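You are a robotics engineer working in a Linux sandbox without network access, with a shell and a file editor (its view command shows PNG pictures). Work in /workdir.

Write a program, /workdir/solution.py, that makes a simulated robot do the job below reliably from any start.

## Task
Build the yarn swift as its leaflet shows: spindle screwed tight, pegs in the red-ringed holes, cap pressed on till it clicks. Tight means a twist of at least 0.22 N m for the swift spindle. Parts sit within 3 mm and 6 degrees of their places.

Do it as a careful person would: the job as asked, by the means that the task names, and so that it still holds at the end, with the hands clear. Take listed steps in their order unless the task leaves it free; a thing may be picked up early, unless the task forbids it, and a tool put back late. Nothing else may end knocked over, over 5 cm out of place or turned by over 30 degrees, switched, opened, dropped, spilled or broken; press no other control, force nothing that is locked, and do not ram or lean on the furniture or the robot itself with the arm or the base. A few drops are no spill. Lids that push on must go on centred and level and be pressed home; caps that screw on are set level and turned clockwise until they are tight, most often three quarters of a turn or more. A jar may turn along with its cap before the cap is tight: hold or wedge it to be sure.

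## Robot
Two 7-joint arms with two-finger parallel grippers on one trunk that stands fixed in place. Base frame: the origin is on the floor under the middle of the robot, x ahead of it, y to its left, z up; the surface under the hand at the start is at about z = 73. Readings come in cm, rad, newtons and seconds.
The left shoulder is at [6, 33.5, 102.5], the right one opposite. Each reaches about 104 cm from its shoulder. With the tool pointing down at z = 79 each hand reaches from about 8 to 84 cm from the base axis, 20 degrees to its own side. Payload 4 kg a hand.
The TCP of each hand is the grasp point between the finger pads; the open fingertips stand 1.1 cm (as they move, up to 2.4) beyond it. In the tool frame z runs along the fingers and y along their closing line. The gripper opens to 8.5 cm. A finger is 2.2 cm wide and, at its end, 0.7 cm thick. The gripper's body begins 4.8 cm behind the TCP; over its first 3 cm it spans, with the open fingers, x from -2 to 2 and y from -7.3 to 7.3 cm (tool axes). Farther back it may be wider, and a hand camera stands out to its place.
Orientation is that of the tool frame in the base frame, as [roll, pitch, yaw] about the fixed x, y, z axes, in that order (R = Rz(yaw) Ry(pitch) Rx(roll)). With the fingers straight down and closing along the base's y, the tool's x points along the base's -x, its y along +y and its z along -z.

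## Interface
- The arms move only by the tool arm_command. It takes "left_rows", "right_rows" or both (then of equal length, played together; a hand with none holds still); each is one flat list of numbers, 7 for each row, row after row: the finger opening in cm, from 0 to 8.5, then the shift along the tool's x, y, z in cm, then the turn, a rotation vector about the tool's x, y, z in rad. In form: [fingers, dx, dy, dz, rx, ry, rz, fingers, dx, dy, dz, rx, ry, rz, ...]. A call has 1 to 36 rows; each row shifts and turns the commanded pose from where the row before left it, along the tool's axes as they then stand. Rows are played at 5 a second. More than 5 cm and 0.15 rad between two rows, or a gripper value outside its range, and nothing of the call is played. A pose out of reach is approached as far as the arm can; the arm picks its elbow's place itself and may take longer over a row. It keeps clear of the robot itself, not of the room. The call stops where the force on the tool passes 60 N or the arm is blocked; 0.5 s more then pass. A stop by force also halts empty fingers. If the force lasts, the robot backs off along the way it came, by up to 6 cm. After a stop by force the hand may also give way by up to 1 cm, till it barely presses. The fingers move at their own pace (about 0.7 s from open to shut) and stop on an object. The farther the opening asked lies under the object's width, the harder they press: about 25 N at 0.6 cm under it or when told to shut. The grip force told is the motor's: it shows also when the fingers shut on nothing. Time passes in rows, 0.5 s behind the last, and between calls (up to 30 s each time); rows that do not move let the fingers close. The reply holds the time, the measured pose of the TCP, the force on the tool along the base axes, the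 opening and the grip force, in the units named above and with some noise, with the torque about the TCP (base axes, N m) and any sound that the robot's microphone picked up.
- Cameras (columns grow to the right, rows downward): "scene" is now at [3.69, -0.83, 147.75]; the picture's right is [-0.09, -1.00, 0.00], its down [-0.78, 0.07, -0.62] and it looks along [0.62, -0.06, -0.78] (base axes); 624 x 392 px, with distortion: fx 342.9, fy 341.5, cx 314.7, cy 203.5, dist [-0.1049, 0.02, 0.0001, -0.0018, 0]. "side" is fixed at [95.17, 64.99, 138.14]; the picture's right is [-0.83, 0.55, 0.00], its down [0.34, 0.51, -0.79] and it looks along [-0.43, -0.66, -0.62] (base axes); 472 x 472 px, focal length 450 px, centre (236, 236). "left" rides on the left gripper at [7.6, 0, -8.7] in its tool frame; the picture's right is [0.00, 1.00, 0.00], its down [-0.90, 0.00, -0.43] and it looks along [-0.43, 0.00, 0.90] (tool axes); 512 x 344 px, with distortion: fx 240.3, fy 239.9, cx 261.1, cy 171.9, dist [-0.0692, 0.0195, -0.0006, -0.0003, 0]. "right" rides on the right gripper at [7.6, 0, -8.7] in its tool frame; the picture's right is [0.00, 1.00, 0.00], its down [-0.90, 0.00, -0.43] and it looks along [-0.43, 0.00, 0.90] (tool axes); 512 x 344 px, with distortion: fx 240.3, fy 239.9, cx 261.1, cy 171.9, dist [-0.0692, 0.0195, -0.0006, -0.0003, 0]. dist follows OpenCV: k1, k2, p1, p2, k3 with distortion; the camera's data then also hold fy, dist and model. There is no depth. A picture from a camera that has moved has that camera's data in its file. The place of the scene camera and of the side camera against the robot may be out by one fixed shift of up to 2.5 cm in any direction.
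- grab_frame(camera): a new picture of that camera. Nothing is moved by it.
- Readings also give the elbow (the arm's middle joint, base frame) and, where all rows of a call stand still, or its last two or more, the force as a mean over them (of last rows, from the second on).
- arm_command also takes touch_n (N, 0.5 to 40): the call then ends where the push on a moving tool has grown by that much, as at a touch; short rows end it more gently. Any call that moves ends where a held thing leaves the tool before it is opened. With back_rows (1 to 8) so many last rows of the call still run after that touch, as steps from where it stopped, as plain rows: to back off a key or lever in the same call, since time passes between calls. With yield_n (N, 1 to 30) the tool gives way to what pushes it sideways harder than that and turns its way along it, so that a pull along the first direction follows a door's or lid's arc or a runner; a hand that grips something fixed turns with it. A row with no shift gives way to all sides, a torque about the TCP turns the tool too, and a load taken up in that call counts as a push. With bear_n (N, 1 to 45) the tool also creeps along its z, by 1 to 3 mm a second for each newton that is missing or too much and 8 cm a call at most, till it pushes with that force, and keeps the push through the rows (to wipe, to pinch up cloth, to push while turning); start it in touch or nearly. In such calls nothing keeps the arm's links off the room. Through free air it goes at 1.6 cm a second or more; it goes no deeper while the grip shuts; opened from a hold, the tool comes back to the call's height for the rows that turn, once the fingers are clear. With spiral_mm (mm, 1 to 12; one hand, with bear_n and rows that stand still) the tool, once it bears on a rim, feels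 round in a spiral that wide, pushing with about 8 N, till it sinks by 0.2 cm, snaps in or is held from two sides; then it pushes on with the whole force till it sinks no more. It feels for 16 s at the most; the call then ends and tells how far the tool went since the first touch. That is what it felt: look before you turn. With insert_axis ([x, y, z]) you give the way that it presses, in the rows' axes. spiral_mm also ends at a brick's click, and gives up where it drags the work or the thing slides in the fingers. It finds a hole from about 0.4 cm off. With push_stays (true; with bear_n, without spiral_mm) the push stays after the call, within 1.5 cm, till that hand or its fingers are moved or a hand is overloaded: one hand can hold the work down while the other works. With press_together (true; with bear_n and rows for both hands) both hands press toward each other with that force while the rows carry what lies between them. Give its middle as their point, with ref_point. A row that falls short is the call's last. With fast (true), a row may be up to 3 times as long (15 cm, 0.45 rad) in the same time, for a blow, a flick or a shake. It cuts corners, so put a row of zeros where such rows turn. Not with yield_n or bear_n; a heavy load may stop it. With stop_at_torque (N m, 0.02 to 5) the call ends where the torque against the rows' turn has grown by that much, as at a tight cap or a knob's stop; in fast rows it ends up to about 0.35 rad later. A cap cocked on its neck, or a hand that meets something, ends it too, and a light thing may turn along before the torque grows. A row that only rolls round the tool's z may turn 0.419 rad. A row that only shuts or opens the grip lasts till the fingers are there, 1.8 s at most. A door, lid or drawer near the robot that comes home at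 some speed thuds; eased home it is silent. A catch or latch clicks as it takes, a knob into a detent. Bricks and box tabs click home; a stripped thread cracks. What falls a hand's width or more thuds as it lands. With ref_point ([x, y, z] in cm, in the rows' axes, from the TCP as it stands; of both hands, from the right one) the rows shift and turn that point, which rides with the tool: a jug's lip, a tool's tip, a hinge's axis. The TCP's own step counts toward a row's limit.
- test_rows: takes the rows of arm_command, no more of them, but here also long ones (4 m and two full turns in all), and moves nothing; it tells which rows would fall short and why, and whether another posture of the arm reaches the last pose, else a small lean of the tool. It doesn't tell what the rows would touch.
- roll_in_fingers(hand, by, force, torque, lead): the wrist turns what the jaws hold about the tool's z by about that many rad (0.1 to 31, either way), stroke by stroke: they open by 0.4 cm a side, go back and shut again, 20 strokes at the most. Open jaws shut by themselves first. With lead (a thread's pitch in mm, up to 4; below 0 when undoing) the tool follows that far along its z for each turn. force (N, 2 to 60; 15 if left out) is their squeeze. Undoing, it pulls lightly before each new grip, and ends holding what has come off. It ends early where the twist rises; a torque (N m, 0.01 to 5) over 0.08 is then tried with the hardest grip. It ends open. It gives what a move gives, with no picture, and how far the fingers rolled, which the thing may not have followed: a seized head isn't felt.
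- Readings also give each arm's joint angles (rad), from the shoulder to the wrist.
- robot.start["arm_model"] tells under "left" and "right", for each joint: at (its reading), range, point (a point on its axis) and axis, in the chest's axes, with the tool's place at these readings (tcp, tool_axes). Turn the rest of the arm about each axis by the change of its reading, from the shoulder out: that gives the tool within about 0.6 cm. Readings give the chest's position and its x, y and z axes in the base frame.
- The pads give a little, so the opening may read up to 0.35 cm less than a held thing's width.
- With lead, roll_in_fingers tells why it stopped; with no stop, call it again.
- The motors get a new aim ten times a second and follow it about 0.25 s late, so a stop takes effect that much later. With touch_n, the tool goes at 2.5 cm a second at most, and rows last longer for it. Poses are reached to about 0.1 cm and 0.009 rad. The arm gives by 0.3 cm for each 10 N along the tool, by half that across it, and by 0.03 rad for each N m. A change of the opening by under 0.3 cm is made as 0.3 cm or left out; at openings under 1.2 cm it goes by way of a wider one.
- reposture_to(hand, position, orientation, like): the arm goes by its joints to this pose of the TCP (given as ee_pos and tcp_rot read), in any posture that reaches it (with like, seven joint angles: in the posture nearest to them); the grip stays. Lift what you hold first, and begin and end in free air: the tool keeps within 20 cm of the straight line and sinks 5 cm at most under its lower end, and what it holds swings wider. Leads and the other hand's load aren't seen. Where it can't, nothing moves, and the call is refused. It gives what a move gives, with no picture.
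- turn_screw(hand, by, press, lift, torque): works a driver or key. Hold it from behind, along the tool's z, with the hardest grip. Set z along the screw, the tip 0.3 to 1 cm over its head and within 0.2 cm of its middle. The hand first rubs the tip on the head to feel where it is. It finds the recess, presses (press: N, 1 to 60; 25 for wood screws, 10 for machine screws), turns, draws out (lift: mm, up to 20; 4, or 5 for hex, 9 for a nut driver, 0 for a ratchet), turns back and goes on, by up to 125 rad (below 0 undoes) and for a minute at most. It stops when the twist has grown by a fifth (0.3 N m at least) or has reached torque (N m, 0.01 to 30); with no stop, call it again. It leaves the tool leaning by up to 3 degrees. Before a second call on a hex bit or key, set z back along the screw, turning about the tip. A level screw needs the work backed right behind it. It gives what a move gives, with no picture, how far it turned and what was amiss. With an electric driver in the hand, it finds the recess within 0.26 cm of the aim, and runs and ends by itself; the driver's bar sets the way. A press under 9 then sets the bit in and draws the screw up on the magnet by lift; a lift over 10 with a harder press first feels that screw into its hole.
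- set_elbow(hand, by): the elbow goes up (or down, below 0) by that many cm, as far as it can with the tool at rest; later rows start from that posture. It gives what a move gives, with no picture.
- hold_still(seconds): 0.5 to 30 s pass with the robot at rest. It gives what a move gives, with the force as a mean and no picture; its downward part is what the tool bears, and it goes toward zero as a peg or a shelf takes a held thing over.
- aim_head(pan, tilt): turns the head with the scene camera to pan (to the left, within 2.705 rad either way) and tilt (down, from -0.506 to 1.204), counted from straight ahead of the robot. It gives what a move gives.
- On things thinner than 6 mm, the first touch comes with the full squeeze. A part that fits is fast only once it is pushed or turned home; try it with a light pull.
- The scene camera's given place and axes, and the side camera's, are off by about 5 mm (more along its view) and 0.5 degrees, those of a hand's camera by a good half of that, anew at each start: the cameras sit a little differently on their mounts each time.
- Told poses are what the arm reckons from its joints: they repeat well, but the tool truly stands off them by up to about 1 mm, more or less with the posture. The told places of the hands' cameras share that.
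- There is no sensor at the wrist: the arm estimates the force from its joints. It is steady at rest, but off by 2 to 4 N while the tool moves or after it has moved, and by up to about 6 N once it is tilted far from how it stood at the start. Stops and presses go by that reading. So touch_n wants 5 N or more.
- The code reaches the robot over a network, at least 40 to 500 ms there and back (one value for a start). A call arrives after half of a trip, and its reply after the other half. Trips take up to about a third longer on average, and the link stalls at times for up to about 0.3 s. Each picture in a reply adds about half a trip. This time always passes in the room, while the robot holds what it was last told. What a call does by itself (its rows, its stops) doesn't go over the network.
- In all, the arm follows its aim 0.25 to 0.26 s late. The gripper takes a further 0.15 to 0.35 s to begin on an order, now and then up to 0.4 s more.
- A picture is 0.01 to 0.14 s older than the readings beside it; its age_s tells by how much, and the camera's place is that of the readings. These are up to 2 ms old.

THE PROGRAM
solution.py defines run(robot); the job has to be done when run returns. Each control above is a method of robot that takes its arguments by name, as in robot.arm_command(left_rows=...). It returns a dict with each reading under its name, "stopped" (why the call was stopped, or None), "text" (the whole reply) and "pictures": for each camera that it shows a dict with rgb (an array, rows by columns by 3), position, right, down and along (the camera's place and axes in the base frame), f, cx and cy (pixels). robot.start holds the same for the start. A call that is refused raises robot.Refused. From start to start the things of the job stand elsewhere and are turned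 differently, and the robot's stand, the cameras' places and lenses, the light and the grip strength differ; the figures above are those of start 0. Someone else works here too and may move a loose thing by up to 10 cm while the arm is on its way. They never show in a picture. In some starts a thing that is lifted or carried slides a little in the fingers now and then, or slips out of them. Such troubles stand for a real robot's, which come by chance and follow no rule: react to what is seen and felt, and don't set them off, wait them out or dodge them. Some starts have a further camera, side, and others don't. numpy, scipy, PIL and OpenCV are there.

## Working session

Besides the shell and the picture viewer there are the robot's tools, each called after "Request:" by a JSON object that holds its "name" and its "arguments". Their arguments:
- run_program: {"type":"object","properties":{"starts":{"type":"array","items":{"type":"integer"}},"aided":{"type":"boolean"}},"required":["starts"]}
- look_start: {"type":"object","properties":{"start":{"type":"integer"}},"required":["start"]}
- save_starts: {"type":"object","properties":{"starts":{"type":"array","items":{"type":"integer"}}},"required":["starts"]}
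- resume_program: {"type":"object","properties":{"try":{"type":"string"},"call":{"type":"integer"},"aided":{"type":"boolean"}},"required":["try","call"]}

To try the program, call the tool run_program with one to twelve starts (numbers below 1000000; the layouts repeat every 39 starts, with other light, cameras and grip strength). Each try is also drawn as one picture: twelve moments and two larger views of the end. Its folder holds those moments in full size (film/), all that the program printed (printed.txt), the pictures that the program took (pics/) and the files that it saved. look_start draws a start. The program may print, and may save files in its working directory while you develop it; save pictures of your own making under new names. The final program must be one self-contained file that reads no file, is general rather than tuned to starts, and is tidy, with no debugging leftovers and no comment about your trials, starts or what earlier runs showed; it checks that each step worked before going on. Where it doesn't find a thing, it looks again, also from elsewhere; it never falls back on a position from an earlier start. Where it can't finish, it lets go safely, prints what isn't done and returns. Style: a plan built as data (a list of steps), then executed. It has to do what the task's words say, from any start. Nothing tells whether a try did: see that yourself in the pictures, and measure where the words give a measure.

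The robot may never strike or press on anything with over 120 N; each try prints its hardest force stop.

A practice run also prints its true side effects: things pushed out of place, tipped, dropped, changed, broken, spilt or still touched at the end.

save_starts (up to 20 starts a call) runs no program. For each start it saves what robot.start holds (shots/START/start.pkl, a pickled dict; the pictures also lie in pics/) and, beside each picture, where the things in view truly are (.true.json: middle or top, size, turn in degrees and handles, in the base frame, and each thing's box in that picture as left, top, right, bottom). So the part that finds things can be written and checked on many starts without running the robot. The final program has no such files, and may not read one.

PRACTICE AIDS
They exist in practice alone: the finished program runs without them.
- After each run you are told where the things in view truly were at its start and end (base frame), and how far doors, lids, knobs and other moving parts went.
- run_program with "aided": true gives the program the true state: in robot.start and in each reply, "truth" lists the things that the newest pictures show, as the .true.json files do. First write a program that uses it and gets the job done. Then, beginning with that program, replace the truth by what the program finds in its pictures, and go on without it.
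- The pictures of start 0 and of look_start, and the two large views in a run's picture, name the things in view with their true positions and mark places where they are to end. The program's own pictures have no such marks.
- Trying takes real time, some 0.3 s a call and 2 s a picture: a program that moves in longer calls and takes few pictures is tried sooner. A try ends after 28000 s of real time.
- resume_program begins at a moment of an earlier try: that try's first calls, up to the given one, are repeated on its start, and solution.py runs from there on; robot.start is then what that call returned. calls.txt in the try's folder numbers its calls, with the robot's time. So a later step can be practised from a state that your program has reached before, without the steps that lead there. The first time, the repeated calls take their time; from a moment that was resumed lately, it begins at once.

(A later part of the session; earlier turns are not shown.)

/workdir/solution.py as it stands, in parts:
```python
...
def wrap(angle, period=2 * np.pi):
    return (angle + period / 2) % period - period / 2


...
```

Request:
{"name": "run_program", "arguments": {"starts": [208,209,210,211,212,226,227,228,229,230,231,232], "aided": false}}

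```text
start 208: the program ran to its end; ended at 792 s after 277 calls; force stops 0; side effects: none; picture: runs/030_start208/film.png
truly, at the start (base frame, cm): swift foot middle [72.4, -16.2, 74.9], turned 145.0 degrees; short cross bar middle [77.5, 9.3, 74.9], turned 56.0 degrees; white nylon washer middle [63.3, 22.6, 74.9], turned -89.0 degrees; dark swift arm middle [53.5, 9.5, 74.7], turned -89.0 degrees; pale swift arm middle [54.2, -34.5, 74.7], turned -89.0 degrees; skein peg middle [69.2, -37.3, 78.9], turned -89.0 degrees; skein peg middle [69.3, -46.3, 78.9], turned -89.0 degrees; skein peg middle [77.2, -37.2, 78.9], turned -89.0 degrees; skein peg middle [77.3, -46.2, 78.9], turned -89.0 degrees; swift spindle middle [69.2, 29.7, 76.0], turned -91.0 degrees; red spindle cap middle [58.7, -37.6, 75.2], turned -14.0 degrees
truly, at the end (base frame, cm): swift foot middle [68.4, -14.8, 74.9], turned 91.0 degrees; short cross bar middle [68.4, -14.8, 74.9], turned 1.0 degrees; white nylon washer middle [68.4, -14.8, 79.5], turned -62.0 degrees; dark swift arm middle [68.4, -14.8, 80.5], turned -44.0 degrees; pale swift arm middle [68.4, -14.8, 80.5], turned 46.0 degrees; skein peg middle [58.3, -5.1, 84.7], turned -60.0 degrees; skein peg middle [78.5, -24.5, 84.7], turned -75.0 degrees; skein peg middle [58.7, -24.9, 84.7], turned -74.0 degrees; skein peg middle [78.1, -4.7, 84.7], turned -60.0 degrees; swift spindle middle [68.4, -14.8, 78.4], turned -130.0 degrees; red spindle cap middle [68.4, -14.8, 82.9], turned -12.0 degrees; red jumper middle [67.5, -72.5, 75.3], its own corners (two of the hem, then the upper outer ends) [[64.4, -66.2, 73.3], [76.4, -81.1, 73.3], [67.9, -79.6, 76.5], [64.7, -70.5, 73.1]], the middle of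 its top edge [73.8, -72.4, 73.4], 18% lying open

start 209: the program ran to its end; ended at 674 s after 262 calls; force stops 0; side effects: none; picture: runs/030_start209/film.png
truly, at the start (base frame, cm): swift foot middle [39.2, -7.1, 74.9], turned 88.0 degrees; short cross bar middle [44.6, 24.2, 74.9], turned -174.0 degrees; white nylon washer middle [42.3, 32.3, 74.9], turned -91.0 degrees; dark swift arm middle [28.3, 21.9, 74.7], turned -91.0 degrees; pale swift arm middle [31.7, -24.6, 74.7], turned -91.0 degrees; skein peg middle [46.7, -27.8, 78.9], turned -91.0 degrees; skein peg middle [46.6, -36.8, 78.9], turned -91.0 degrees; skein peg middle [54.7, -27.8, 78.9], turned -91.0 degrees; skein peg middle [54.6, -36.8, 78.9], turned -91.0 degrees; swift spindle middle [34.1, 36.6, 76.0], turned 121.0 degrees; red spindle cap middle [53.3, -19.6, 75.2], turned -117.0 degrees; yarn swift leaflet middle [75.0, -3.0, 87.2], turned -91.0 degrees; green work board middle [55.9, -2.9, 74.4], turned -91.0 degrees; red jumper middle [42.5, -62.4, 75.3], its own corners (two of the hem, then the upper outer ends) [[39.4, -56.2, 73.3], [51.4, -71.1, 73.3], [42.9, -69.6, 76.5], [39.7, -60.5, 73.1]], the middle of its top edge [48.8, -62.4, 73.4], 18% lying open
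truly, at the end (base frame, cm): swift foot middle [45.0, 2.3, 74.9], turned 91.0 degrees; short cross bar middle [45.0, 2.3, 74.9], turned -179.0 degrees; white nylon washer middle [45.0, 2.2, 79.5], turned -105.0 degrees; dark swift arm middle [45.0, 2.3, 80.5], turned -45.0 degrees; pale swift arm middle [45.0, 2.3, 80.5], turned -135.0 degrees; skein peg middle [35.1, 12.2, 84.7], turned -46.0 degrees; skein peg middle [54.9, -7.6, 84.7], turned -60.0 degrees; skein peg middle [35.2, -7.7, 84.7], turned -63.0 degrees; skein peg middle [54.8, 12.3, 84.7], turned -47.0 degrees; swift spindle middle [45.0, 2.3, 78.4], turned 26.0 degrees; red spindle cap middle [45.0, 2.3, 82.8], turned -101.0 degrees; red jumper middle [42.5, -62.4, 75.3], its own corners (two of the hem, then the upper outer ends) [[39.4, -56.2, 73.3], [51.4, -71.1, 73.3], [42.9, -69.6, 76.5], [39.7, -60.5, 73.1]], the middle of its top edge [48.8, -62.4, 73.4], 18% lying open

start 210: the program ran to its end; ended at 775 s after 292 calls; force stops 0; side effects: none; picture: runs/030_start210/film.png
truly, at the start (base frame, cm): swift foot middle [64.0, -16.2, 74.9], turned 99.0 degrees; short cross bar middle [68.0, 11.3, 74.9], turned -122.0 degrees; white nylon washer middle [58.1, 22.6, 74.9], turned -92.0 degrees; dark swift arm middle [47.6, 10.0, 74.7], turned -92.0 degrees; pale swift arm middle [46.1, -34.0, 74.7], turned -92.0 degrees; skein peg middle [61.0, -37.5, 78.9], turned -92.0 degrees; skein peg middle [60.7, -46.5, 78.9], turned -92.0 degrees; skein peg middle [69.0, -37.8, 78.9], turned -92.0 degrees; skein peg middle [68.7, -46.8, 78.9], turned -92.0 degrees; swift spindle middle [71.9, 28.7, 76.0], turned 79.0 degrees; red spindle cap middle [69.0, -53.3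, 75.2], turned -48.0 degrees; red jumper middle [57.5, -72.4, 75.3], its own corners (two of the hem, then the upper outer ends) [[54.4, -66.2, 73.3], [66.4, -81.1, 73.3], [57.9, -79.6, 76.5], [54.7, -70.5, 73.1]], the middle of its top edge [63.8, -72.4, 73.4], 18% lying open
truly, at the end (base frame, cm): swift foot middle [61.4, -14.9, 74.9], turned 87.0 degrees; short cross bar middle [61.4, -14.9, 74.9], turned 178.0 degrees; white nylon washer middle [61.4, -14.9, 79.5], turned -112.0 degrees; dark swift arm middle [61.4, -14.9, 80.5], turned -48.0 degrees; pale swift arm middle [61.4, -15.0, 80.5], turned -138.0 degrees; skein peg middle [70.8, -25.3, 84.7], turned -92.0 degrees; skein peg middle [52.0, -4.5, 84.7], turned -65.0 degrees; skein peg middle [71.7, -5.5, 84.7], turned -79.0 degrees; skein peg middle [51.0, -24.4, 84.7], turned -59.0 degrees; swift spindle middle [61.4, -14.9, 78.4], turned 13.0 degrees; red spindle cap middle [61.4, -14.9, 82.8], turned -21.0 degrees; red jumper middle [57.5, -72.4, 75.3], its own corners (two of the hem, then the upper outer ends) [[54.4, -66.2, 73.3], [66.4, -81.1, 73.3], [57.9, -79.6, 76.5], [54.7, -70.5, 73.1]], the middle of its top edge [63.8, -72.4, 73.4], 18% lying open
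cross bar (fit): the fingers did not close on the cross bar

start 211: the program ran to its end; ended at 720 s after 275 calls; force stops 0; side effects: none; picture: runs/030_start211/film.png
truly, at the start (base frame, cm): swift foot middle [39.1, -7.1, 74.9], turned 71.0 degrees; short cross bar middle [52.9, 19.5, 74.9], turned 136.0 degrees; white nylon washer middle [39.2, 32.3, 74.9], turned -90.0 degrees; dark swift arm middle [29.2, 19.3, 74.7], turned -90.0 degrees; pale swift arm middle [29.2, -24.7, 74.7], turned -90.0 degrees; skein peg middle [44.2, -27.7, 78.9], turned -90.0 degrees; skein peg middle [44.2, -36.7, 78.9], turned -90.0 degrees; skein peg middle [52.2, -27.7, 78.9], turned -90.0 degrees; skein peg middle [52.2, -36.7, 78.9], turned -90.0 degrees; swift spindle middle [48.5, 38.6, 76.0], turned 81.0 degrees; red spindle cap middle [37.8, -24.8, 75.2], turned -107.0 degrees; green work board middle [53.2, -2.7, 74.4], turned -90.0 degrees; yarn swift leaflet middle [72.2, -2.7, 87.2], turned -90.0 degrees; red jumper middle [42.5, -62.4, 75.3], its own corners (two of the hem, then the upper outer ends) [[39.4, -56.2, 73.3], [51.4, -71.1, 73.3], [42.9, -69.6, 76.5], [39.7, -60.5, 73.1]], the middle of its top edge [48.8, -62.4, 73.4], 18% lying open
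truly, at the end (base frame, cm): swift foot middle [43.6, 0.8, 74.9], turned 90.0 degrees; short cross bar middle [43.6, 0.9, 74.9], turned 180.0 degrees; white nylon washer middle [43.7, 0.8, 79.5], turned -89.0 degrees; dark swift arm middle [43.7, 0.8, 80.5], turned -45.0 degrees; pale swift arm middle [43.6, 0.8, 80.5], turned -135.0 degrees; skein peg middle [33.8, 10.8, 84.7], turned -44.0 degrees; skein peg middle [53.5, -9.1, 84.7], turned -61.0 degrees; skein peg middle [33.8, -9.1, 84.7], turned -61.0 degrees; skein peg middle [53.5, 10.7, 84.7], turned -53.0 degrees; swift spindle middle [43.6, 0.8, 78.4], turned 120.0 degrees; red spindle cap middle [43.6, 0.8, 82.8], turned -91.0 degrees; red jumper middle [42.5, -62.4, 75.3], its own corners (two of the hem, then the upper outer ends) [[39.4, -56.2, 73.3], [51.4, -71.1, 73.3], [42.9, -69.6, 76.5], [39.7, -60.5, 73.1]], the middle of its top edge [48.8, -62.4, 73.4], 18% lying open

start 212: the program ran to its end; ended at 779 s after 270 calls; force stops 0; side effects: none; picture: runs/030_start212/film.png
truly, at the start (base frame, cm): swift foot middle [66.9, -7.5, 74.9], turned 48.0 degrees; short cross bar middle [76.1, 16.2, 74.9], turned -87.0 degrees; white nylon washer middle [58.8, 21.5, 74.9], turned -88.0 degrees; dark swift arm middle [49.2, 8.2, 74.7], turned -88.0 degrees; pale swift arm middle [50.6, -35.8, 74.7], turned -88.0 degrees; skein peg middle [65.7, -38.3, 78.9], turned -88.0 degrees; skein peg middle [66.0, -47.3, 78.9], turned -88.0 degrees; skein peg middle [73.7, -38.0, 78.9], turned -88.0 degrees; skein peg middle [74.0, -47.0, 78.9], turned -88.0 degrees; swift spindle middle [67.5, 29.2, 76.0], turned -10.0 degrees; red spindle cap middle [59.9, -53.9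, 75.2], turned 29.0 degrees; red jumper middle [62.5, -72.4, 75.3], its own corners (two of the hem, then the upper outer ends) [[59.4, -66.2, 73.3], [71.4, -81.1, 73.3], [62.9, -79.6, 76.5], [59.7, -70.5, 73.1]], the middle of its top edge [68.8, -72.4, 73.4], 18% lying open; green work board middle [73.9, -13.0, 74.4], turned -88.0 degrees
truly, at the end (base frame, cm): swift foot middle [63.9, 0.6, 74.9], turned 93.0 degrees; short cross bar middle [63.9, 0.6, 74.9], turned 3.0 degrees; white nylon washer middle [63.9, 0.6, 79.5], turned -100.0 degrees; dark swift arm middle [63.9, 0.6, 80.5], turned -42.0 degrees; pale swift arm middle [63.9, 0.6, 80.5], turned -132.0 degrees; skein peg middle [74.3, -8.8, 84.7], turned -72.0 degrees; skein peg middle [53.5, 9.9, 84.7], turned -40.0 degrees; skein peg middle [73.3, 11.0, 84.7], turned -72.0 degrees; skein peg middle [54.5, -9.8, 84.7], turned -45.0 degrees; swift spindle middle [63.9, 0.6, 78.4], turned -172.0 degrees; red spindle cap middle [63.9, 0.6, 82.9], turned 68.0 degrees; red jumper middle [62.5, -72.4, 75.3], its own corners (two of the hem, then the upper outer ends) [[59.4, -66.2, 73.3], [71.4, -81.1, 73.3], [62.9, -79.6, 76.5], [59.7, -70.5, 73.1]], the middle of its top edge [68.8, -72.4, 73.4], 18% lying open

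start 226: the program ran to its end; ended at 776 s after 312 calls; force stops 0; side effects: none; picture: runs/030_start226/film.png
truly, at the start (base frame, cm): swift foot middle [61.4, -12.2, 74.9], turned 65.0 degrees; short cross bar middle [73.8, 13.3, 74.9], turned 122.0 degrees; white nylon washer middle [63.1, 27.6, 74.9], turned -90.0 degrees; dark swift arm middle [53.0, 14.7, 74.7], turned -90.0 degrees; pale swift arm middle [48.7, -31.2, 74.7], turned -91.0 degrees; skein peg middle [67.7, -32.4, 78.9], turned -90.0 degrees; skein peg middle [67.6, -41.4, 78.9], turned -90.0 degrees; skein peg middle [75.7, -32.5, 78.9], turned -90.0 degrees; skein peg middle [75.6, -41.5, 78.9], turned -90.0 degrees; swift spindle middle [76.3, 29.3, 76.0], turned -98.0 degrees; red spindle cap middle [71.9, -36.8, 75.2], turned 62.0 degrees; red jumper middle [62.5, -67.4, 75.3], its own corners (two of the hem, then the upper outer ends) [[59.4, -61.2, 73.3], [71.4, -76.1, 73.3], [62.9, -74.6, 76.5], [59.7, -65.5, 73.1]], the middle of its top edge [68.8, -67.4, 73.4], 18% lying open; green work board middle [76.8, -7.5, 74.4], turned -90.0 degrees
truly, at the end (base frame, cm): swift foot middle [65.1, -10.6, 74.9], turned 90.0 degrees; short cross bar middle [65.1, -10.6, 74.9], turned -180.0 degrees; white nylon washer middle [65.0, -10.6, 79.5], turned -101.0 degrees; dark swift arm middle [65.1, -10.6, 80.5], turned -45.0 degrees; pale swift arm middle [65.0, -10.6, 80.5], turned -135.0 degrees; skein peg middle [55.1, -0.8, 84.7], turned -60.0 degrees; skein peg middle [75.0, -20.5, 84.7], turned -74.0 degrees; skein peg middle [55.2, -20.6, 84.7], turned -90.0 degrees; skein peg middle [74.9, -0.7, 84.7], turned -61.0 degrees; swift spindle middle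 [65.1, -10.6, 78.4], turned 109.0 degrees; red spindle cap middle [65.1, -10.6, 82.8], turned 100.0 degrees; red jumper middle [62.5, -67.4, 75.3], its own corners (two of the hem, then the upper outer ends) [[59.4, -61.2, 73.3], [71.4, -76.1, 73.3], [62.9, -74.6, 76.5], [59.7, -65.5, 73.1]], the middle of its top edge [68.8, -67.4, 73.4], 18% lying open
foot (set out): the right hand did not get there (stopped in row 9 (right hand): the held thing left the tool; the commanded pose is now the measured one)
cross bar (fit): the left hand did not get there (stopped in row 7 (left hand): the held thing left the tool; the commanded pose is now the measured one)

start 227: the program ran to its end; ended at 733 s after 258 calls; force stops 0; side effects: none; picture: runs/030_start227/film.png
truly, at the start (base frame, cm): swift foot middle [64.9, 4.8, 74.9], turned 4.0 degrees; short cross bar middle [66.4, 24.7, 74.9], turned -44.0 degrees; white nylon washer middle [59.5, 38.0, 74.9], turned -90.0 degrees; dark swift arm middle [49.5, 25.0, 74.7], turned -90.0 degrees; pale swift arm middle [49.5, -19.0, 74.7], turned -90.0 degrees; skein peg middle [64.5, -22.0, 78.9], turned -90.0 degrees; skein peg middle [64.5, -31.0, 78.9], turned -90.0 degrees; skein peg middle [72.5, -22.0, 78.9], turned -90.0 degrees; skein peg middle [72.5, -31.0, 78.9], turned -90.0 degrees; swift spindle middle [71.6, 44.5, 76.0], turned 2.0 degrees; red spindle cap middle [54.7, -14.6, 75.2], turned 129.0 degrees; red jumper middle [62.5, -57.4, 75.3], its own corners (two of the hem, then the upper outer ends) [[59.4, -51.2, 73.3], [71.4, -66.1, 73.3], [62.9, -64.6, 76.5], [59.7, -55.5, 73.1]], the middle of its top edge [68.8, -57.4, 73.4], 18% lying open
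truly, at the end (base frame, cm): swift foot middle [64.1, 6.6, 74.9], turned 91.0 degrees; short cross bar middle [64.1, 6.6, 74.9], turned 1.0 degrees; white nylon washer middle [64.1, 6.6, 79.5], turned -106.0 degrees; dark swift arm middle [64.1, 6.7, 80.5], turned -44.0 degrees; pale swift arm middle [64.0, 6.6, 80.5], turned -134.0 degrees; skein peg middle [54.0, 16.4, 84.7], turned -62.0 degrees; skein peg middle [74.1, -3.0, 84.7], turned -81.0 degrees; skein peg middle [54.3, -3.4, 84.7], turned -54.0 degrees; skein peg middle [73.8, 16.7, 84.7], turned -83.0 degrees; swift spindle middle [64.1, 6.6, 78.4], turned 122.0 degrees; red spindle cap middle [64.0, 6.6, 82.9], turned 141.0 degrees; red jumper middle [62.5, -57.4, 75.3], its own corners (two of the hem, then the upper outer ends) [[59.4, -51.2, 73.3], [71.4, -66.1, 73.3], [62.9, -64.6, 76.5], [59.7, -55.5, 73.1]], the middle of its top edge [68.8, -57.4, 73.4], 18% lying open

start 228: the program ran to its end; ended at 768 s after 287 calls; force stops 0; side effects: none; picture: runs/030_start228/film.png
truly, at the start (base frame, cm): swift foot middle [73.9, 9.1, 74.9], turned 96.0 degrees; short cross bar middle [65.3, 30.7, 74.9], turned -4.0 degrees; white nylon washer middle [56.7, 37.0, 74.9], turned -91.0 degrees; dark swift arm middle [46.5, 24.2, 74.7], turned -91.0 degrees; pale swift arm middle [47.9, -18.0, 74.7], turned 84.0 degrees; skein peg middle [60.5, -23.1, 78.9], turned -91.0 degrees; skein peg middle [60.3, -32.1, 78.9], turned -91.0 degrees; skein peg middle [68.5, -23.3, 78.9], turned -91.0 degrees; skein peg middle [68.3, -32.3, 78.9], turned -91.0 degrees; swift spindle middle [65.4, 41.6, 76.0], turned -115.0 degrees; red spindle cap middle [57.5, -8.4, 75.2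], turned -29.0 degrees; green work board middle [70.0, 1.7, 74.4], turned -91.0 degrees; yarn swift leaflet middle [89.1, 1.3, 87.2], turned -91.0 degrees; red jumper middle [57.5, -57.4, 75.3], its own corners (two of the hem, then the upper outer ends) [[54.4, -51.2, 73.3], [66.4, -66.1, 73.3], [57.9, -64.6, 76.5], [54.7, -55.5, 73.1]], the middle of its top edge [63.8, -57.4, 73.4], 18% lying open
truly, at the end (base frame, cm): swift foot middle [60.6, 6.8, 74.9], turned 89.0 degrees; short cross bar middle [60.5, 6.8, 74.9], turned -1.0 degrees; white nylon washer middle [60.5, 6.8, 79.5], turned -104.0 degrees; dark swift arm middle [60.6, 6.8, 80.5], turned -46.0 degrees; pale swift arm middle [60.6, 6.9, 80.5], turned 44.0 degrees; skein peg middle [50.9, 16.9, 84.7], turned -57.0 degrees; skein peg middle [70.3, -3.2, 84.7], turned -81.0 degrees; skein peg middle [50.5, -2.9, 84.7], turned -79.0 degrees; skein peg middle [70.6, 16.6, 84.7], turned -69.0 degrees; swift spindle middle [60.6, 6.8, 78.4], turned 120.0 degrees; red spindle cap middle [60.6, 6.8, 82.8], turned -25.0 degrees; red jumper middle [57.5, -57.4, 75.3], its own corners (two of the hem, then the upper outer ends) [[54.4, -51.2, 73.3], [66.4, -66.1, 73.3], [57.9, -64.6, 76.5], [54.7, -55.5, 73.1]], the middle of its top edge [63.8, -57.4, 73.4], 18% lying open

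start 229: the program ran to its end; ended at 744 s after 265 calls; force stops 0; side effects: none; picture: runs/030_start229/film.png
truly, at the start (base frame, cm): swift foot middle [54.7, 2.0, 74.9], turned -64.0 degrees; short cross bar middle [67.5, 23.6, 74.9], turned -76.0 degrees; white nylon washer middle [50.9, 27.5, 74.9], turned -92.0 degrees; dark swift arm middle [40.5, 14.8, 74.7], turned -92.0 degrees; pale swift arm middle [39.2, -29.2, 74.7], turned -92.0 degrees; skein peg middle [54.1, -32.6, 78.9], turned -92.0 degrees; skein peg middle [53.8, -41.6, 78.9], turned -92.0 degrees; skein peg middle [62.1, -32.8, 78.9], turned -92.0 degrees; skein peg middle [61.8, -41.8, 78.9], turned -92.0 degrees; swift spindle middle [57.7, 27.7, 76.2], turned -173.0 degrees; red spindle cap middle [65.3, -24.5, 75.2], turned 151.0 degrees; green work board middle [63.8, -7.9, 74.4], turned -92.0 degrees; red jumper middle [52.5, -67.5, 75.3], its own corners (two of the hem, then the upper outer ends) [[49.4, -61.2, 73.3], [61.4, -76.1, 73.3], [52.9, -74.6, 76.5], [49.7, -65.5, 73.1]], the middle of its top edge [58.8, -67.4, 73.4], 18% lying open; yarn swift leaflet middle [82.9, -8.4, 87.2], turned -92.0 degrees
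truly, at the end (base frame, cm): swift foot middle [54.6, -2.5, 74.9], turned -92.0 degrees; short cross bar middle [54.6, -2.6, 74.9], turned 178.0 degrees; white nylon washer middle [54.6, -2.5, 79.5], turned -113.0 degrees; dark swift arm middle [54.6, -2.6, 80.5], turned -48.0 degrees; pale swift arm middle [54.6, -2.5, 80.5], turned -137.0 degrees; skein peg middle [64.0, -12.9, 84.7], turned -80.0 degrees; skein peg middle [45.2, 7.8, 84.7], turned -44.0 degrees; skein peg middle [64.8, 7.0, 84.7], turned -62.0 degrees; skein peg middle [44.4, -12.1, 84.7], turned -58.0 degrees; swift spindle middle [54.6, -2.5, 78.4], turned 52.0 degrees; red spindle cap middle [54.6, -2.5, 82.9], turned 174.0 degrees; red jumper middle [52.5, -67.5, 75.3], its own corners (two of the hem, then the upper outer ends) [[49.4, -61.2, 73.3], [61.4, -76.1, 73.3], [52.9, -74.6, 76.5], [49.7, -65.5, 73.1]], the middle of its top edge [58.8, -67.4, 73.4], 18% lying open

start 230: the program ran to its end; ended at 892 s after 334 calls; force stops 0; side effects: none; picture: runs/030_start230/film.png
truly, at the start (base frame, cm): swift foot middle [54.5, 2.4, 74.9], turned 168.0 degrees; short cross bar middle [62.3, 21.5, 74.9], turned 40.0 degrees; white nylon washer middle [51.4, 32.6, 74.9], turned -89.0 degrees; dark swift arm middle [41.5, 19.5, 74.7], turned -89.0 degrees; pale swift arm middle [42.7, -28.5, 74.7], turned -77.0 degrees; skein peg middle [56.9, -27.4, 78.9], turned -89.0 degrees; skein peg middle [57.0, -36.4, 78.9], turned -89.0 degrees; skein peg middle [64.9, -27.3, 78.9], turned -89.0 degrees; skein peg middle [65.0, -36.3, 78.9], turned -89.0 degrees; swift spindle middle [64.2, 36.9, 76.0], turned -176.0 degrees; red spindle cap middle [64.1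, -17.7, 75.2], turned 78.0 degrees; red jumper middle [52.5, -62.4, 75.3], its own corners (two of the hem, then the upper outer ends) [[49.4, -56.2, 73.3], [61.4, -71.1, 73.3], [52.9, -69.6, 76.5], [49.7, -60.5, 73.1]], the middle of its top edge [58.8, -62.4, 73.4], 18% lying open; green work board middle [65.7, -2.3, 74.4], turned -89.0 degrees
truly, at the end (base frame, cm): swift foot middle [53.4, -3.4, 74.9], turned 105.0 degrees; short cross bar middle [53.4, -3.3, 74.9], turned 15.0 degrees; white nylon washer middle [53.4, -3.4, 79.5], turned -119.0 degrees; dark swift arm middle [53.4, -3.4, 80.5], turned -29.0 degrees; pale swift arm middle [53.4, -3.4, 80.5], turned -120.0 degrees; skein peg middle [41.2, 3.5, 84.7], turned -48.0 degrees; skein peg middle [65.6, -10.2, 84.7], turned -62.0 degrees; skein peg middle [46.4, -15.5, 84.7], turned -74.0 degrees; skein peg middle [60.4, 8.8, 84.7], turned -59.0 degrees; swift spindle middle [53.4, -3.4, 78.4], turned -99.0 degrees; red spindle cap middle [53.4, -3.4, 82.8], turned 96.0 degrees; red jumper middle [52.5, -62.4, 75.3], its own corners (two of the hem, then the upper outer ends) [[49.4, -56.2, 73.3], [61.4, -71.1, 73.3], [52.9, -69.6, 76.5], [49.7, -60.5, 73.1]], the middle of its top edge [58.8, -62.4, 73.4], 18% lying open
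foot (set out): the foot did not come up (stopped in row 5 (right hand): the held thing left the tool; the commanded pose is now the measured one)
spindle (fit): the fingers have no room beside the spindle
pale arm (fit): the left hand did not get there (stopped in row 7 (left hand): the held thing left the tool; the commanded pose is now the measured one)

start 231: the program ran to its end; ended at 785 s after 296 calls; force stops 0; side effects: none; picture: runs/030_start231/film.png
truly, at the start (base frame, cm): swift foot middle [69.6, -12.6, 74.9], turned 102.0 degrees; short cross bar middle [67.0, 16.7, 74.9], turned -3.0 degrees; white nylon washer middle [61.0, 27.0, 74.9], turned -93.0 degrees; dark swift arm middle [50.4, 14.5, 74.7], turned -93.0 degrees; pale swift arm middle [48.1, -29.4, 74.7], turned -93.0 degrees; skein peg middle [62.9, -33.2, 78.9], turned -93.0 degrees; skein peg middle [62.5, -42.2, 78.9], turned -93.0 degrees; skein peg middle [70.9, -33.6, 78.9], turned -93.0 degrees; skein peg middle [70.5, -42.6, 78.9], turned -93.0 degrees; swift spindle middle [78.4, 25.4, 76.0], turned 31.0 degrees; red spindle cap middle [76.1, -44.0, 75.2], turned 126.0 degrees; red jumper middle [57.5, -67.4, 75.3], its own corners (two of the hem, then the upper outer ends) [[54.4, -61.2, 73.3], [66.4, -76.1, 73.3], [57.9, -74.6, 76.5], [54.7, -65.5, 73.1]], the middle of its top edge [63.8, -67.4, 73.4], 18% lying open; green work board middle [73.2, -8.7, 74.4], turned -93.0 degrees
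truly, at the end (base frame, cm): swift foot middle [64.0, -3.2, 74.9], turned 87.0 degrees; short cross bar middle [64.1, -3.2, 74.9], turned -3.0 degrees; white nylon washer middle [64.0, -3.2, 79.5], turned -101.0 degrees; dark swift arm middle [64.0, -3.2, 80.5], turned -48.0 degrees; pale swift arm middle [64.0, -3.2, 80.5], turned -139.0 degrees; skein peg middle [73.4, -13.6, 84.7], turned -93.0 degrees; skein peg middle [54.7, 7.3, 84.7], turned -49.0 degrees; skein peg middle [74.5, 6.1, 84.7], turned -78.0 degrees; skein peg middle [53.5, -12.5, 84.7], turned -40.0 degrees; swift spindle middle [64.0, -3.2, 78.4], turned -159.0 degrees; red spindle cap middle [64.0, -3.2, 82.8], turned 169.0 degrees; red jumper middle [57.5, -67.4, 75.3], its own corners (two of the hem, then the upper outer ends) [[54.4, -61.2, 73.3], [66.4, -76.1, 73.3], [57.9, -74.6, 76.5], [54.7, -65.5, 73.1]], the middle of its top edge [63.8, -67.4, 73.4], 18% lying open

start 232: the program ran to its end; ended at 789 s after 301 calls; force stops 0; side effects: none; picture: runs/030_start232/film.png
truly, at the start (base frame, cm): swift foot middle [67.2, 5.5, 74.9], turned -16.0 degrees; short cross bar middle [69.2, 25.6, 74.9], turned 0.0 degrees; white nylon washer middle [61.2, 36.7, 74.9], turned -96.0 degrees; dark swift arm middle [49.9, 24.8, 74.7], turned -96.0 degrees; pale swift arm middle [47.3, -23.4, 74.7], turned 83.0 degrees; skein peg middle [60.1, -23.5, 78.9], turned -96.0 degrees; skein peg middle [59.2, -32.4, 78.9], turned -96.0 degrees; skein peg middle [68.1, -24.3, 78.9], turned -96.0 degrees; skein peg middle [67.2, -33.2, 78.9], turned -96.0 degrees; swift spindle middle [70.4, 32.4, 76.1], turned -101.0 degrees; red spindle cap middle [64.8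, -10.4, 75.2], turned -142.0 degrees; red jumper middle [57.5, -57.4, 75.3], its own corners (two of the hem, then the upper outer ends) [[54.4, -51.2, 73.3], [66.4, -66.1, 73.3], [57.9, -64.6, 76.5], [54.7, -55.5, 73.1]], the middle of its top edge [63.8, -57.4, 73.4], 18% lying open; green work board middle [71.6, 0.5, 74.4], turned -96.0 degrees
truly, at the end (base frame, cm): swift foot middle [62.7, 6.5, 74.9], turned -96.0 degrees; short cross bar middle [62.7, 6.5, 74.9], turned -6.0 degrees; white nylon washer middle [62.7, 6.4, 79.5], turned -117.0 degrees; dark swift arm middle [62.7, 6.5, 80.5], turned -51.0 degrees; pale swift arm middle [62.7, 6.5, 80.5], turned 39.0 degrees; skein peg middle [53.8, 17.4, 84.7], turned -65.0 degrees; skein peg middle [71.5, -4.4, 84.7], turned -79.0 degrees; skein peg middle [51.8, -2.3, 84.7], turned -66.0 degrees; skein peg middle [73.6, 15.3, 84.7], turned -84.0 degrees; swift spindle middle [62.7, 6.5, 78.4], turned 140.0 degrees; red spindle cap middle [62.7, 6.5, 82.8], turned -134.0 degrees; red jumper middle [57.5, -57.4, 75.3], its own corners (two of the hem, then the upper outer ends) [[54.4, -51.2, 73.3], [66.4, -66.1, 73.3], [57.9, -64.6, 76.5], [54.7, -55.5, 73.1]], the middle of its top edge [63.8, -57.4, 73.4], 18% lying open
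cross bar (fit): the cross bar is not where it was
```

```bash
cd /workdir; ls runs/030_start230; head -5 runs/030_start230/calls.txt | cut -c1-200; grep -n "roll_in" runs/030_start230/calls.txt | cut -c1-300; tail -12 runs/030_start230/calls.txt | cut -c1-200; cat dev/endviews.py
```

```text
calls.txt
film
film.png
pics
printed.txt
solution.py
1 1.4 s arm_command
2 16.8 s reposture_to
3 19.3 s arm_command
4 19.5 s grab_frame
5 19.8 s grab_frame
112:112 344.2 s roll_in_fingers
113:113 405.7 s roll_in_fingers
114:114 460.7 s roll_in_fingers
323 868.9 s arm_command
324 874.5 s arm_command
325 875.7 s arm_command
326 877.4 s arm_command
327 879.4 s arm_command
328 879.5 s grab_frame
329 879.8 s grab_frame
330 883.3 s arm_command
331 883.4 s grab_frame
332 883.8 s grab_frame
333 888.0 s arm_command
334 891.8 s arm_command
exec(open('/workdir/dev/lib.py').read())
ims=[]
for spec in sys.argv[1:]:
    run,*call=spec.split(':')
    calls=sorted(int(f.split('_')[-1][:-4]) for f in glob.glob(f'/workdir/runs/{run}/state_*.pkl')); S=st(run,calls[-1])
    hub=S['things']['foot'][1][:3,3]; P=pics(run)
    if call: p=[p for p in P if p['call']>=int(call[0])][0]
    else:
        def cost(p):
            d=hub-np.array(p['position']); return -np.dot(unit(d),p['along'])*100+abs(length(d)-30)*0.5
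        p=min(P[-10:],key=cost)
    im=p['rgb'][:,:,::-1].copy(); cv2.putText(im,f'{run} #{p["call"]}',(2,14),0,0.5,(255,0,255)); ims.append(im)
while len(ims)%3: ims.append(ims[0]*0)
cv2.imwrite('/tmp/m.png',np.vstack([np.hstack(ims[i:i+3]) for i in range(0,len(ims),3)]))
```

View /workdir/runs/030_start230/film.png

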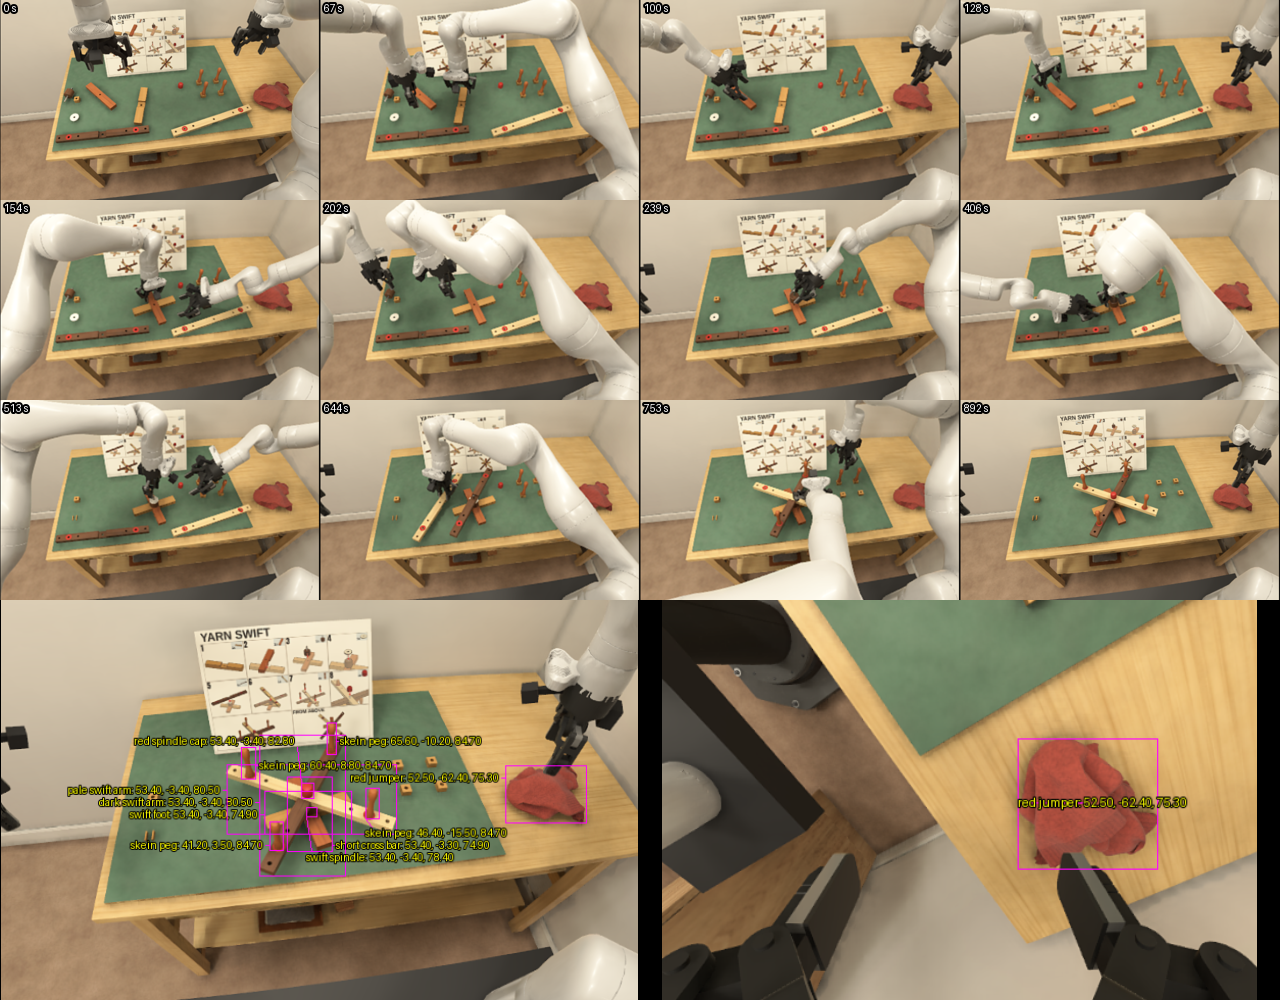

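```bash
cd /workdir; cat > dev/measure.py <<'E'
import numpy as np,sys
# start: foot x y yaw | cross x y yaw | washer x y | dark x y yaw | pale x y yaw | 4 pegs x y | spindle x y | cap x y
for l in sys.stdin:
    if not l.strip(): continue
    v=list(map(float,l.split())); n=int(v[0]); v=v[1:]
    f,c,w,d,p=v[0:3],v[3:6],v[6:8],v[8:11],v[11:14]; pegs=np.reshape(v[14:22],(4,2)); s,cap=v[22:24],v[24:26]
    hub=np.array(f[:2]); wrap=lambda a:(a+90)%180-90
    axis=max(np.hypot(*(np.array(q[:2])-hub)) for q in (c,w,d,p,s,cap))
    ang=max(abs(wrap(c[2]-f[2]-90)),abs(wrap(d[2]-f[2]-45)),abs(wrap(p[2]-d[2]-90)))
    holes=[np.array(a[:2])+k*14*np.array([np.cos(np.radians(a[2])),np.sin(np.radians(a[2]))]) for a in (d,p) for k in (1,-1)]
    pe=max(min(np.hypot(*(q-h)) for q in pegs) for h in holes)
    print(n,f'axis {axis*10:.1f} mm  angle {ang:.0f} deg  pegs {pe*10:.1f} mm')
E
python3 dev/measure.py <<'E'
208 68.4 -14.8 91 68.4 -14.8 1 68.4 -14.8 68.4 -14.8 -44 68.4 -14.8 46 58.3 -5.1 78.5 -24.5 58.7 -24.9 78.1 -4.7 68.4 -14.8 68.4 -14.8
209 45.0 2.3 91 45.0 2.3 -179 45.0 2.2 45.0 2.3 -45 45.0 2.3 -135 35.1 12.2 54.9 -7.6 35.2 -7.7 54.8 12.3 45.0 2.3 45.0 2.3
210 61.4 -14.9 87 61.4 -14.9 178 61.4 -14.9 61.4 -14.9 -48 61.4 -15.0 -138 70.8 -25.3 52.0 -4.5 71.7 -5.5 51.0 -24.4 61.4 -14.9 61.4 -14.9
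211 43.6 0.8 90 43.6 0.9 180 43.7 0.8 43.7 0.8 -45 43.6 0.8 -135 33.8 10.8 53.5 -9.1 33.8 -9.1 53.5 10.7 43.6 0.8 43.6 0.8
212 63.9 0.6 93 63.9 0.6 3 63.9 0.6 63.9 0.6 -42 63.9 0.6 -132 74.3 -8.8 53.5 9.9 73.3 11.0 54.5 -9.8 63.9 0.6 63.9 0.6
226 65.1 -10.6 90 65.1 -10.6 -180 65.0 -10.6 65.1 -10.6 -45 65.0 -10.6 -135 55.1 -0.8 75.0 -20.5 55.2 -20.6 74.9 -0.7 65.1 -10.6 65.1 -10.6
227 64.1 6.6 91 64.1 6.6 1 64.1 6.6 64.1 6.7 -44 64.0 6.6 -134 54.0 16.4 74.1 -3.0 54.3 -3.4 73.8 16.7 64.1 6.6 64.0 6.6
228 60.6 6.8 89 60.5 6.8 -1 60.5 6.8 60.6 6.8 -46 60.6 6.9 44 50.9 16.9 70.3 -3.2 50.5 -2.9 70.6 16.6 60.6 6.8 60.6 6.8
229 54.6 -2.5 -92 54.6 -2.6 178 54.6 -2.5 54.6 -2.6 -48 54.6 -2.5 -137 64.0 -12.9 45.2 7.8 64.8 7.0 44.4 -12.1 54.6 -2.5 54.6 -2.5
230 53.4 -3.4 105 53.4 -3.3 15 53.4 -3.4 53.4 -3.4 -29 53.4 -3.4 -120 41.2 3.5 65.6 -10.2 46.4 -15.5 60.4 8.8 53.4 -3.4 53.4 -3.4
231 64.0 -3.2 87 64.1 -3.2 -3 64.0 -3.2 64.0 -3.2 -48 64.0 -3.2 -139 73.4 -13.6 54.7 7.3 74.5 6.1 53.5 -12.5 64.0 -3.2 64.0 -3.2
232 62.7 6.5 -96 62.7 6.5 -6 62.7 6.4 62.7 6.5 -51 62.7 6.5 39 53.8 17.4 71.5 -4.4 51.8 -2.3 73.6 15.3 62.7 6.5 62.7 6.5
E
for r in runs/030_*; do echo "$r rolls: $(grep -c roll_in $r/calls.txt)  notdone: $(grep -c 'Not done' $r/printed.txt) same: $(cmp -s $r/solution.py solution.py && echo yes)"; done
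grep -h "torque asked" runs/029_*/log.txt | cut -c1-400 | head -3; grep -h "heard" runs/029_*/log.txt | grep -i "snap\|click" | cut -c1-200 | sort | uniq -c | sort -rn | head -5
python3 - <<'E'
import glob,cv2,numpy as np
ims=[]
for r in sorted(glob.glob('/workdir/runs/030_*')):
    f=sorted(glob.glob(r+'/film/*')); 
    im=cv2.imread(r+'/film.png')[400:600,960:1280]; im=cv2.resize(im,None,fx=1.25,fy=1.25,interpolation=cv2.INTER_CUBIC); cv2.putText(im,r[-3:],(350,20),0,0.6,(255,0,255),2); ims.append(im)
cv2.imwrite('/tmp/m.png',np.vstack([np.hstack(ims[i:i+3]) for i in range(0,12,3)]))
E
```

```text
208 axis 0.0 mm  angle 0 deg  pegs 0.4 mm
209 axis 1.0 mm  angle 1 deg  pegs 1.4 mm
210 axis 1.0 mm  angle 1 deg  pegs 1.7 mm
211 axis 1.0 mm  angle 0 deg  pegs 1.0 mm
212 axis 0.0 mm  angle 0 deg  pegs 0.7 mm
226 axis 1.0 mm  angle 0 deg  pegs 1.4 mm
227 axis 1.0 mm  angle 0 deg  pegs 0.8 mm
228 axis 1.0 mm  angle 0 deg  pegs 0.8 mm
229 axis 1.0 mm  angle 1 deg  pegs 1.1 mm
230 axis 1.0 mm  angle 1 deg  pegs 1.2 mm
231 axis 1.0 mm  angle 1 deg  pegs 1.3 mm
232 axis 1.0 mm  angle 0 deg  pegs 0.9 mm
runs/030_start208 rolls: 3  notdone: 0 same: yes
runs/030_start209 rolls: 3  notdone: 0 same: yes
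runs/030_start210 rolls: 3  notdone: 0 same: yes
runs/030_start211 rolls: 3  notdone: 0 same: yes
runs/030_start212 rolls: 3  notdone: 0 same: yes
runs/030_start226 rolls: 3  notdone: 0 same: yes
runs/030_start227 rolls: 3  notdone: 0 same: yes
runs/030_start228 rolls: 3  notdone: 0 same: yes
runs/030_start229 rolls: 3  notdone: 0 same: yes
runs/030_start230 rolls: 3  notdone: 0 same: yes
runs/030_start231 rolls: 3  notdone: 0 same: yes
runs/030_start232 rolls: 3  notdone: 0 same: yes
  #87 t361.0 roll_in r n0 {'by': 31.0, 'force': 20, 'torque': 0.3, 'lead': 1.25} p[65.55, -0.18, 79.08] w6.24/0 F[0.8, 0.3, -0.7] M[-0.05, 0.0, 0.02]  the twist at the wrist rose to the torque asked for
     > fingers rolled: 8.954 | strokes: 5 | stopped: the twist at the wrist rose to the torque asked for
  #83 t399.9 roll_in r n0 {'by': 31.0, 'force': 20, 'torque': 0.3, 'lead': 1.25} p[55.52, 12.28, 79.18] w6.16/0 F[-1.9, 1.3, 1.9] M[-0.25, -0.17, -0.1]  the twist at the wrist rose to the torque asked for
      1      > right joints allow a turn about the tool's z of: [5.934, -0.873] | heard: snap
      1      > right joints allow a turn about the tool's z of: [4.363, -2.967] | heard: snap | stopped in row 25 (right hand): the force on the tool changed by as much as was asked; the commanded pose now li
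      1      > right joints allow a turn about the tool's z of: [4.363, -2.618] | heard: snap | stopped in row 26 (right hand): the force on the tool changed by as much as was asked; the commanded pose now li
      1      > right joints allow a turn about the tool's z of: [4.189, -2.618] | heard: snap | stopped in row 27 (right hand): the force on the tool changed by as much as was asked; the commanded pose now li
      1      > right joints allow a turn about the tool's z of: [4.014, -2.443] | heard: snap
```

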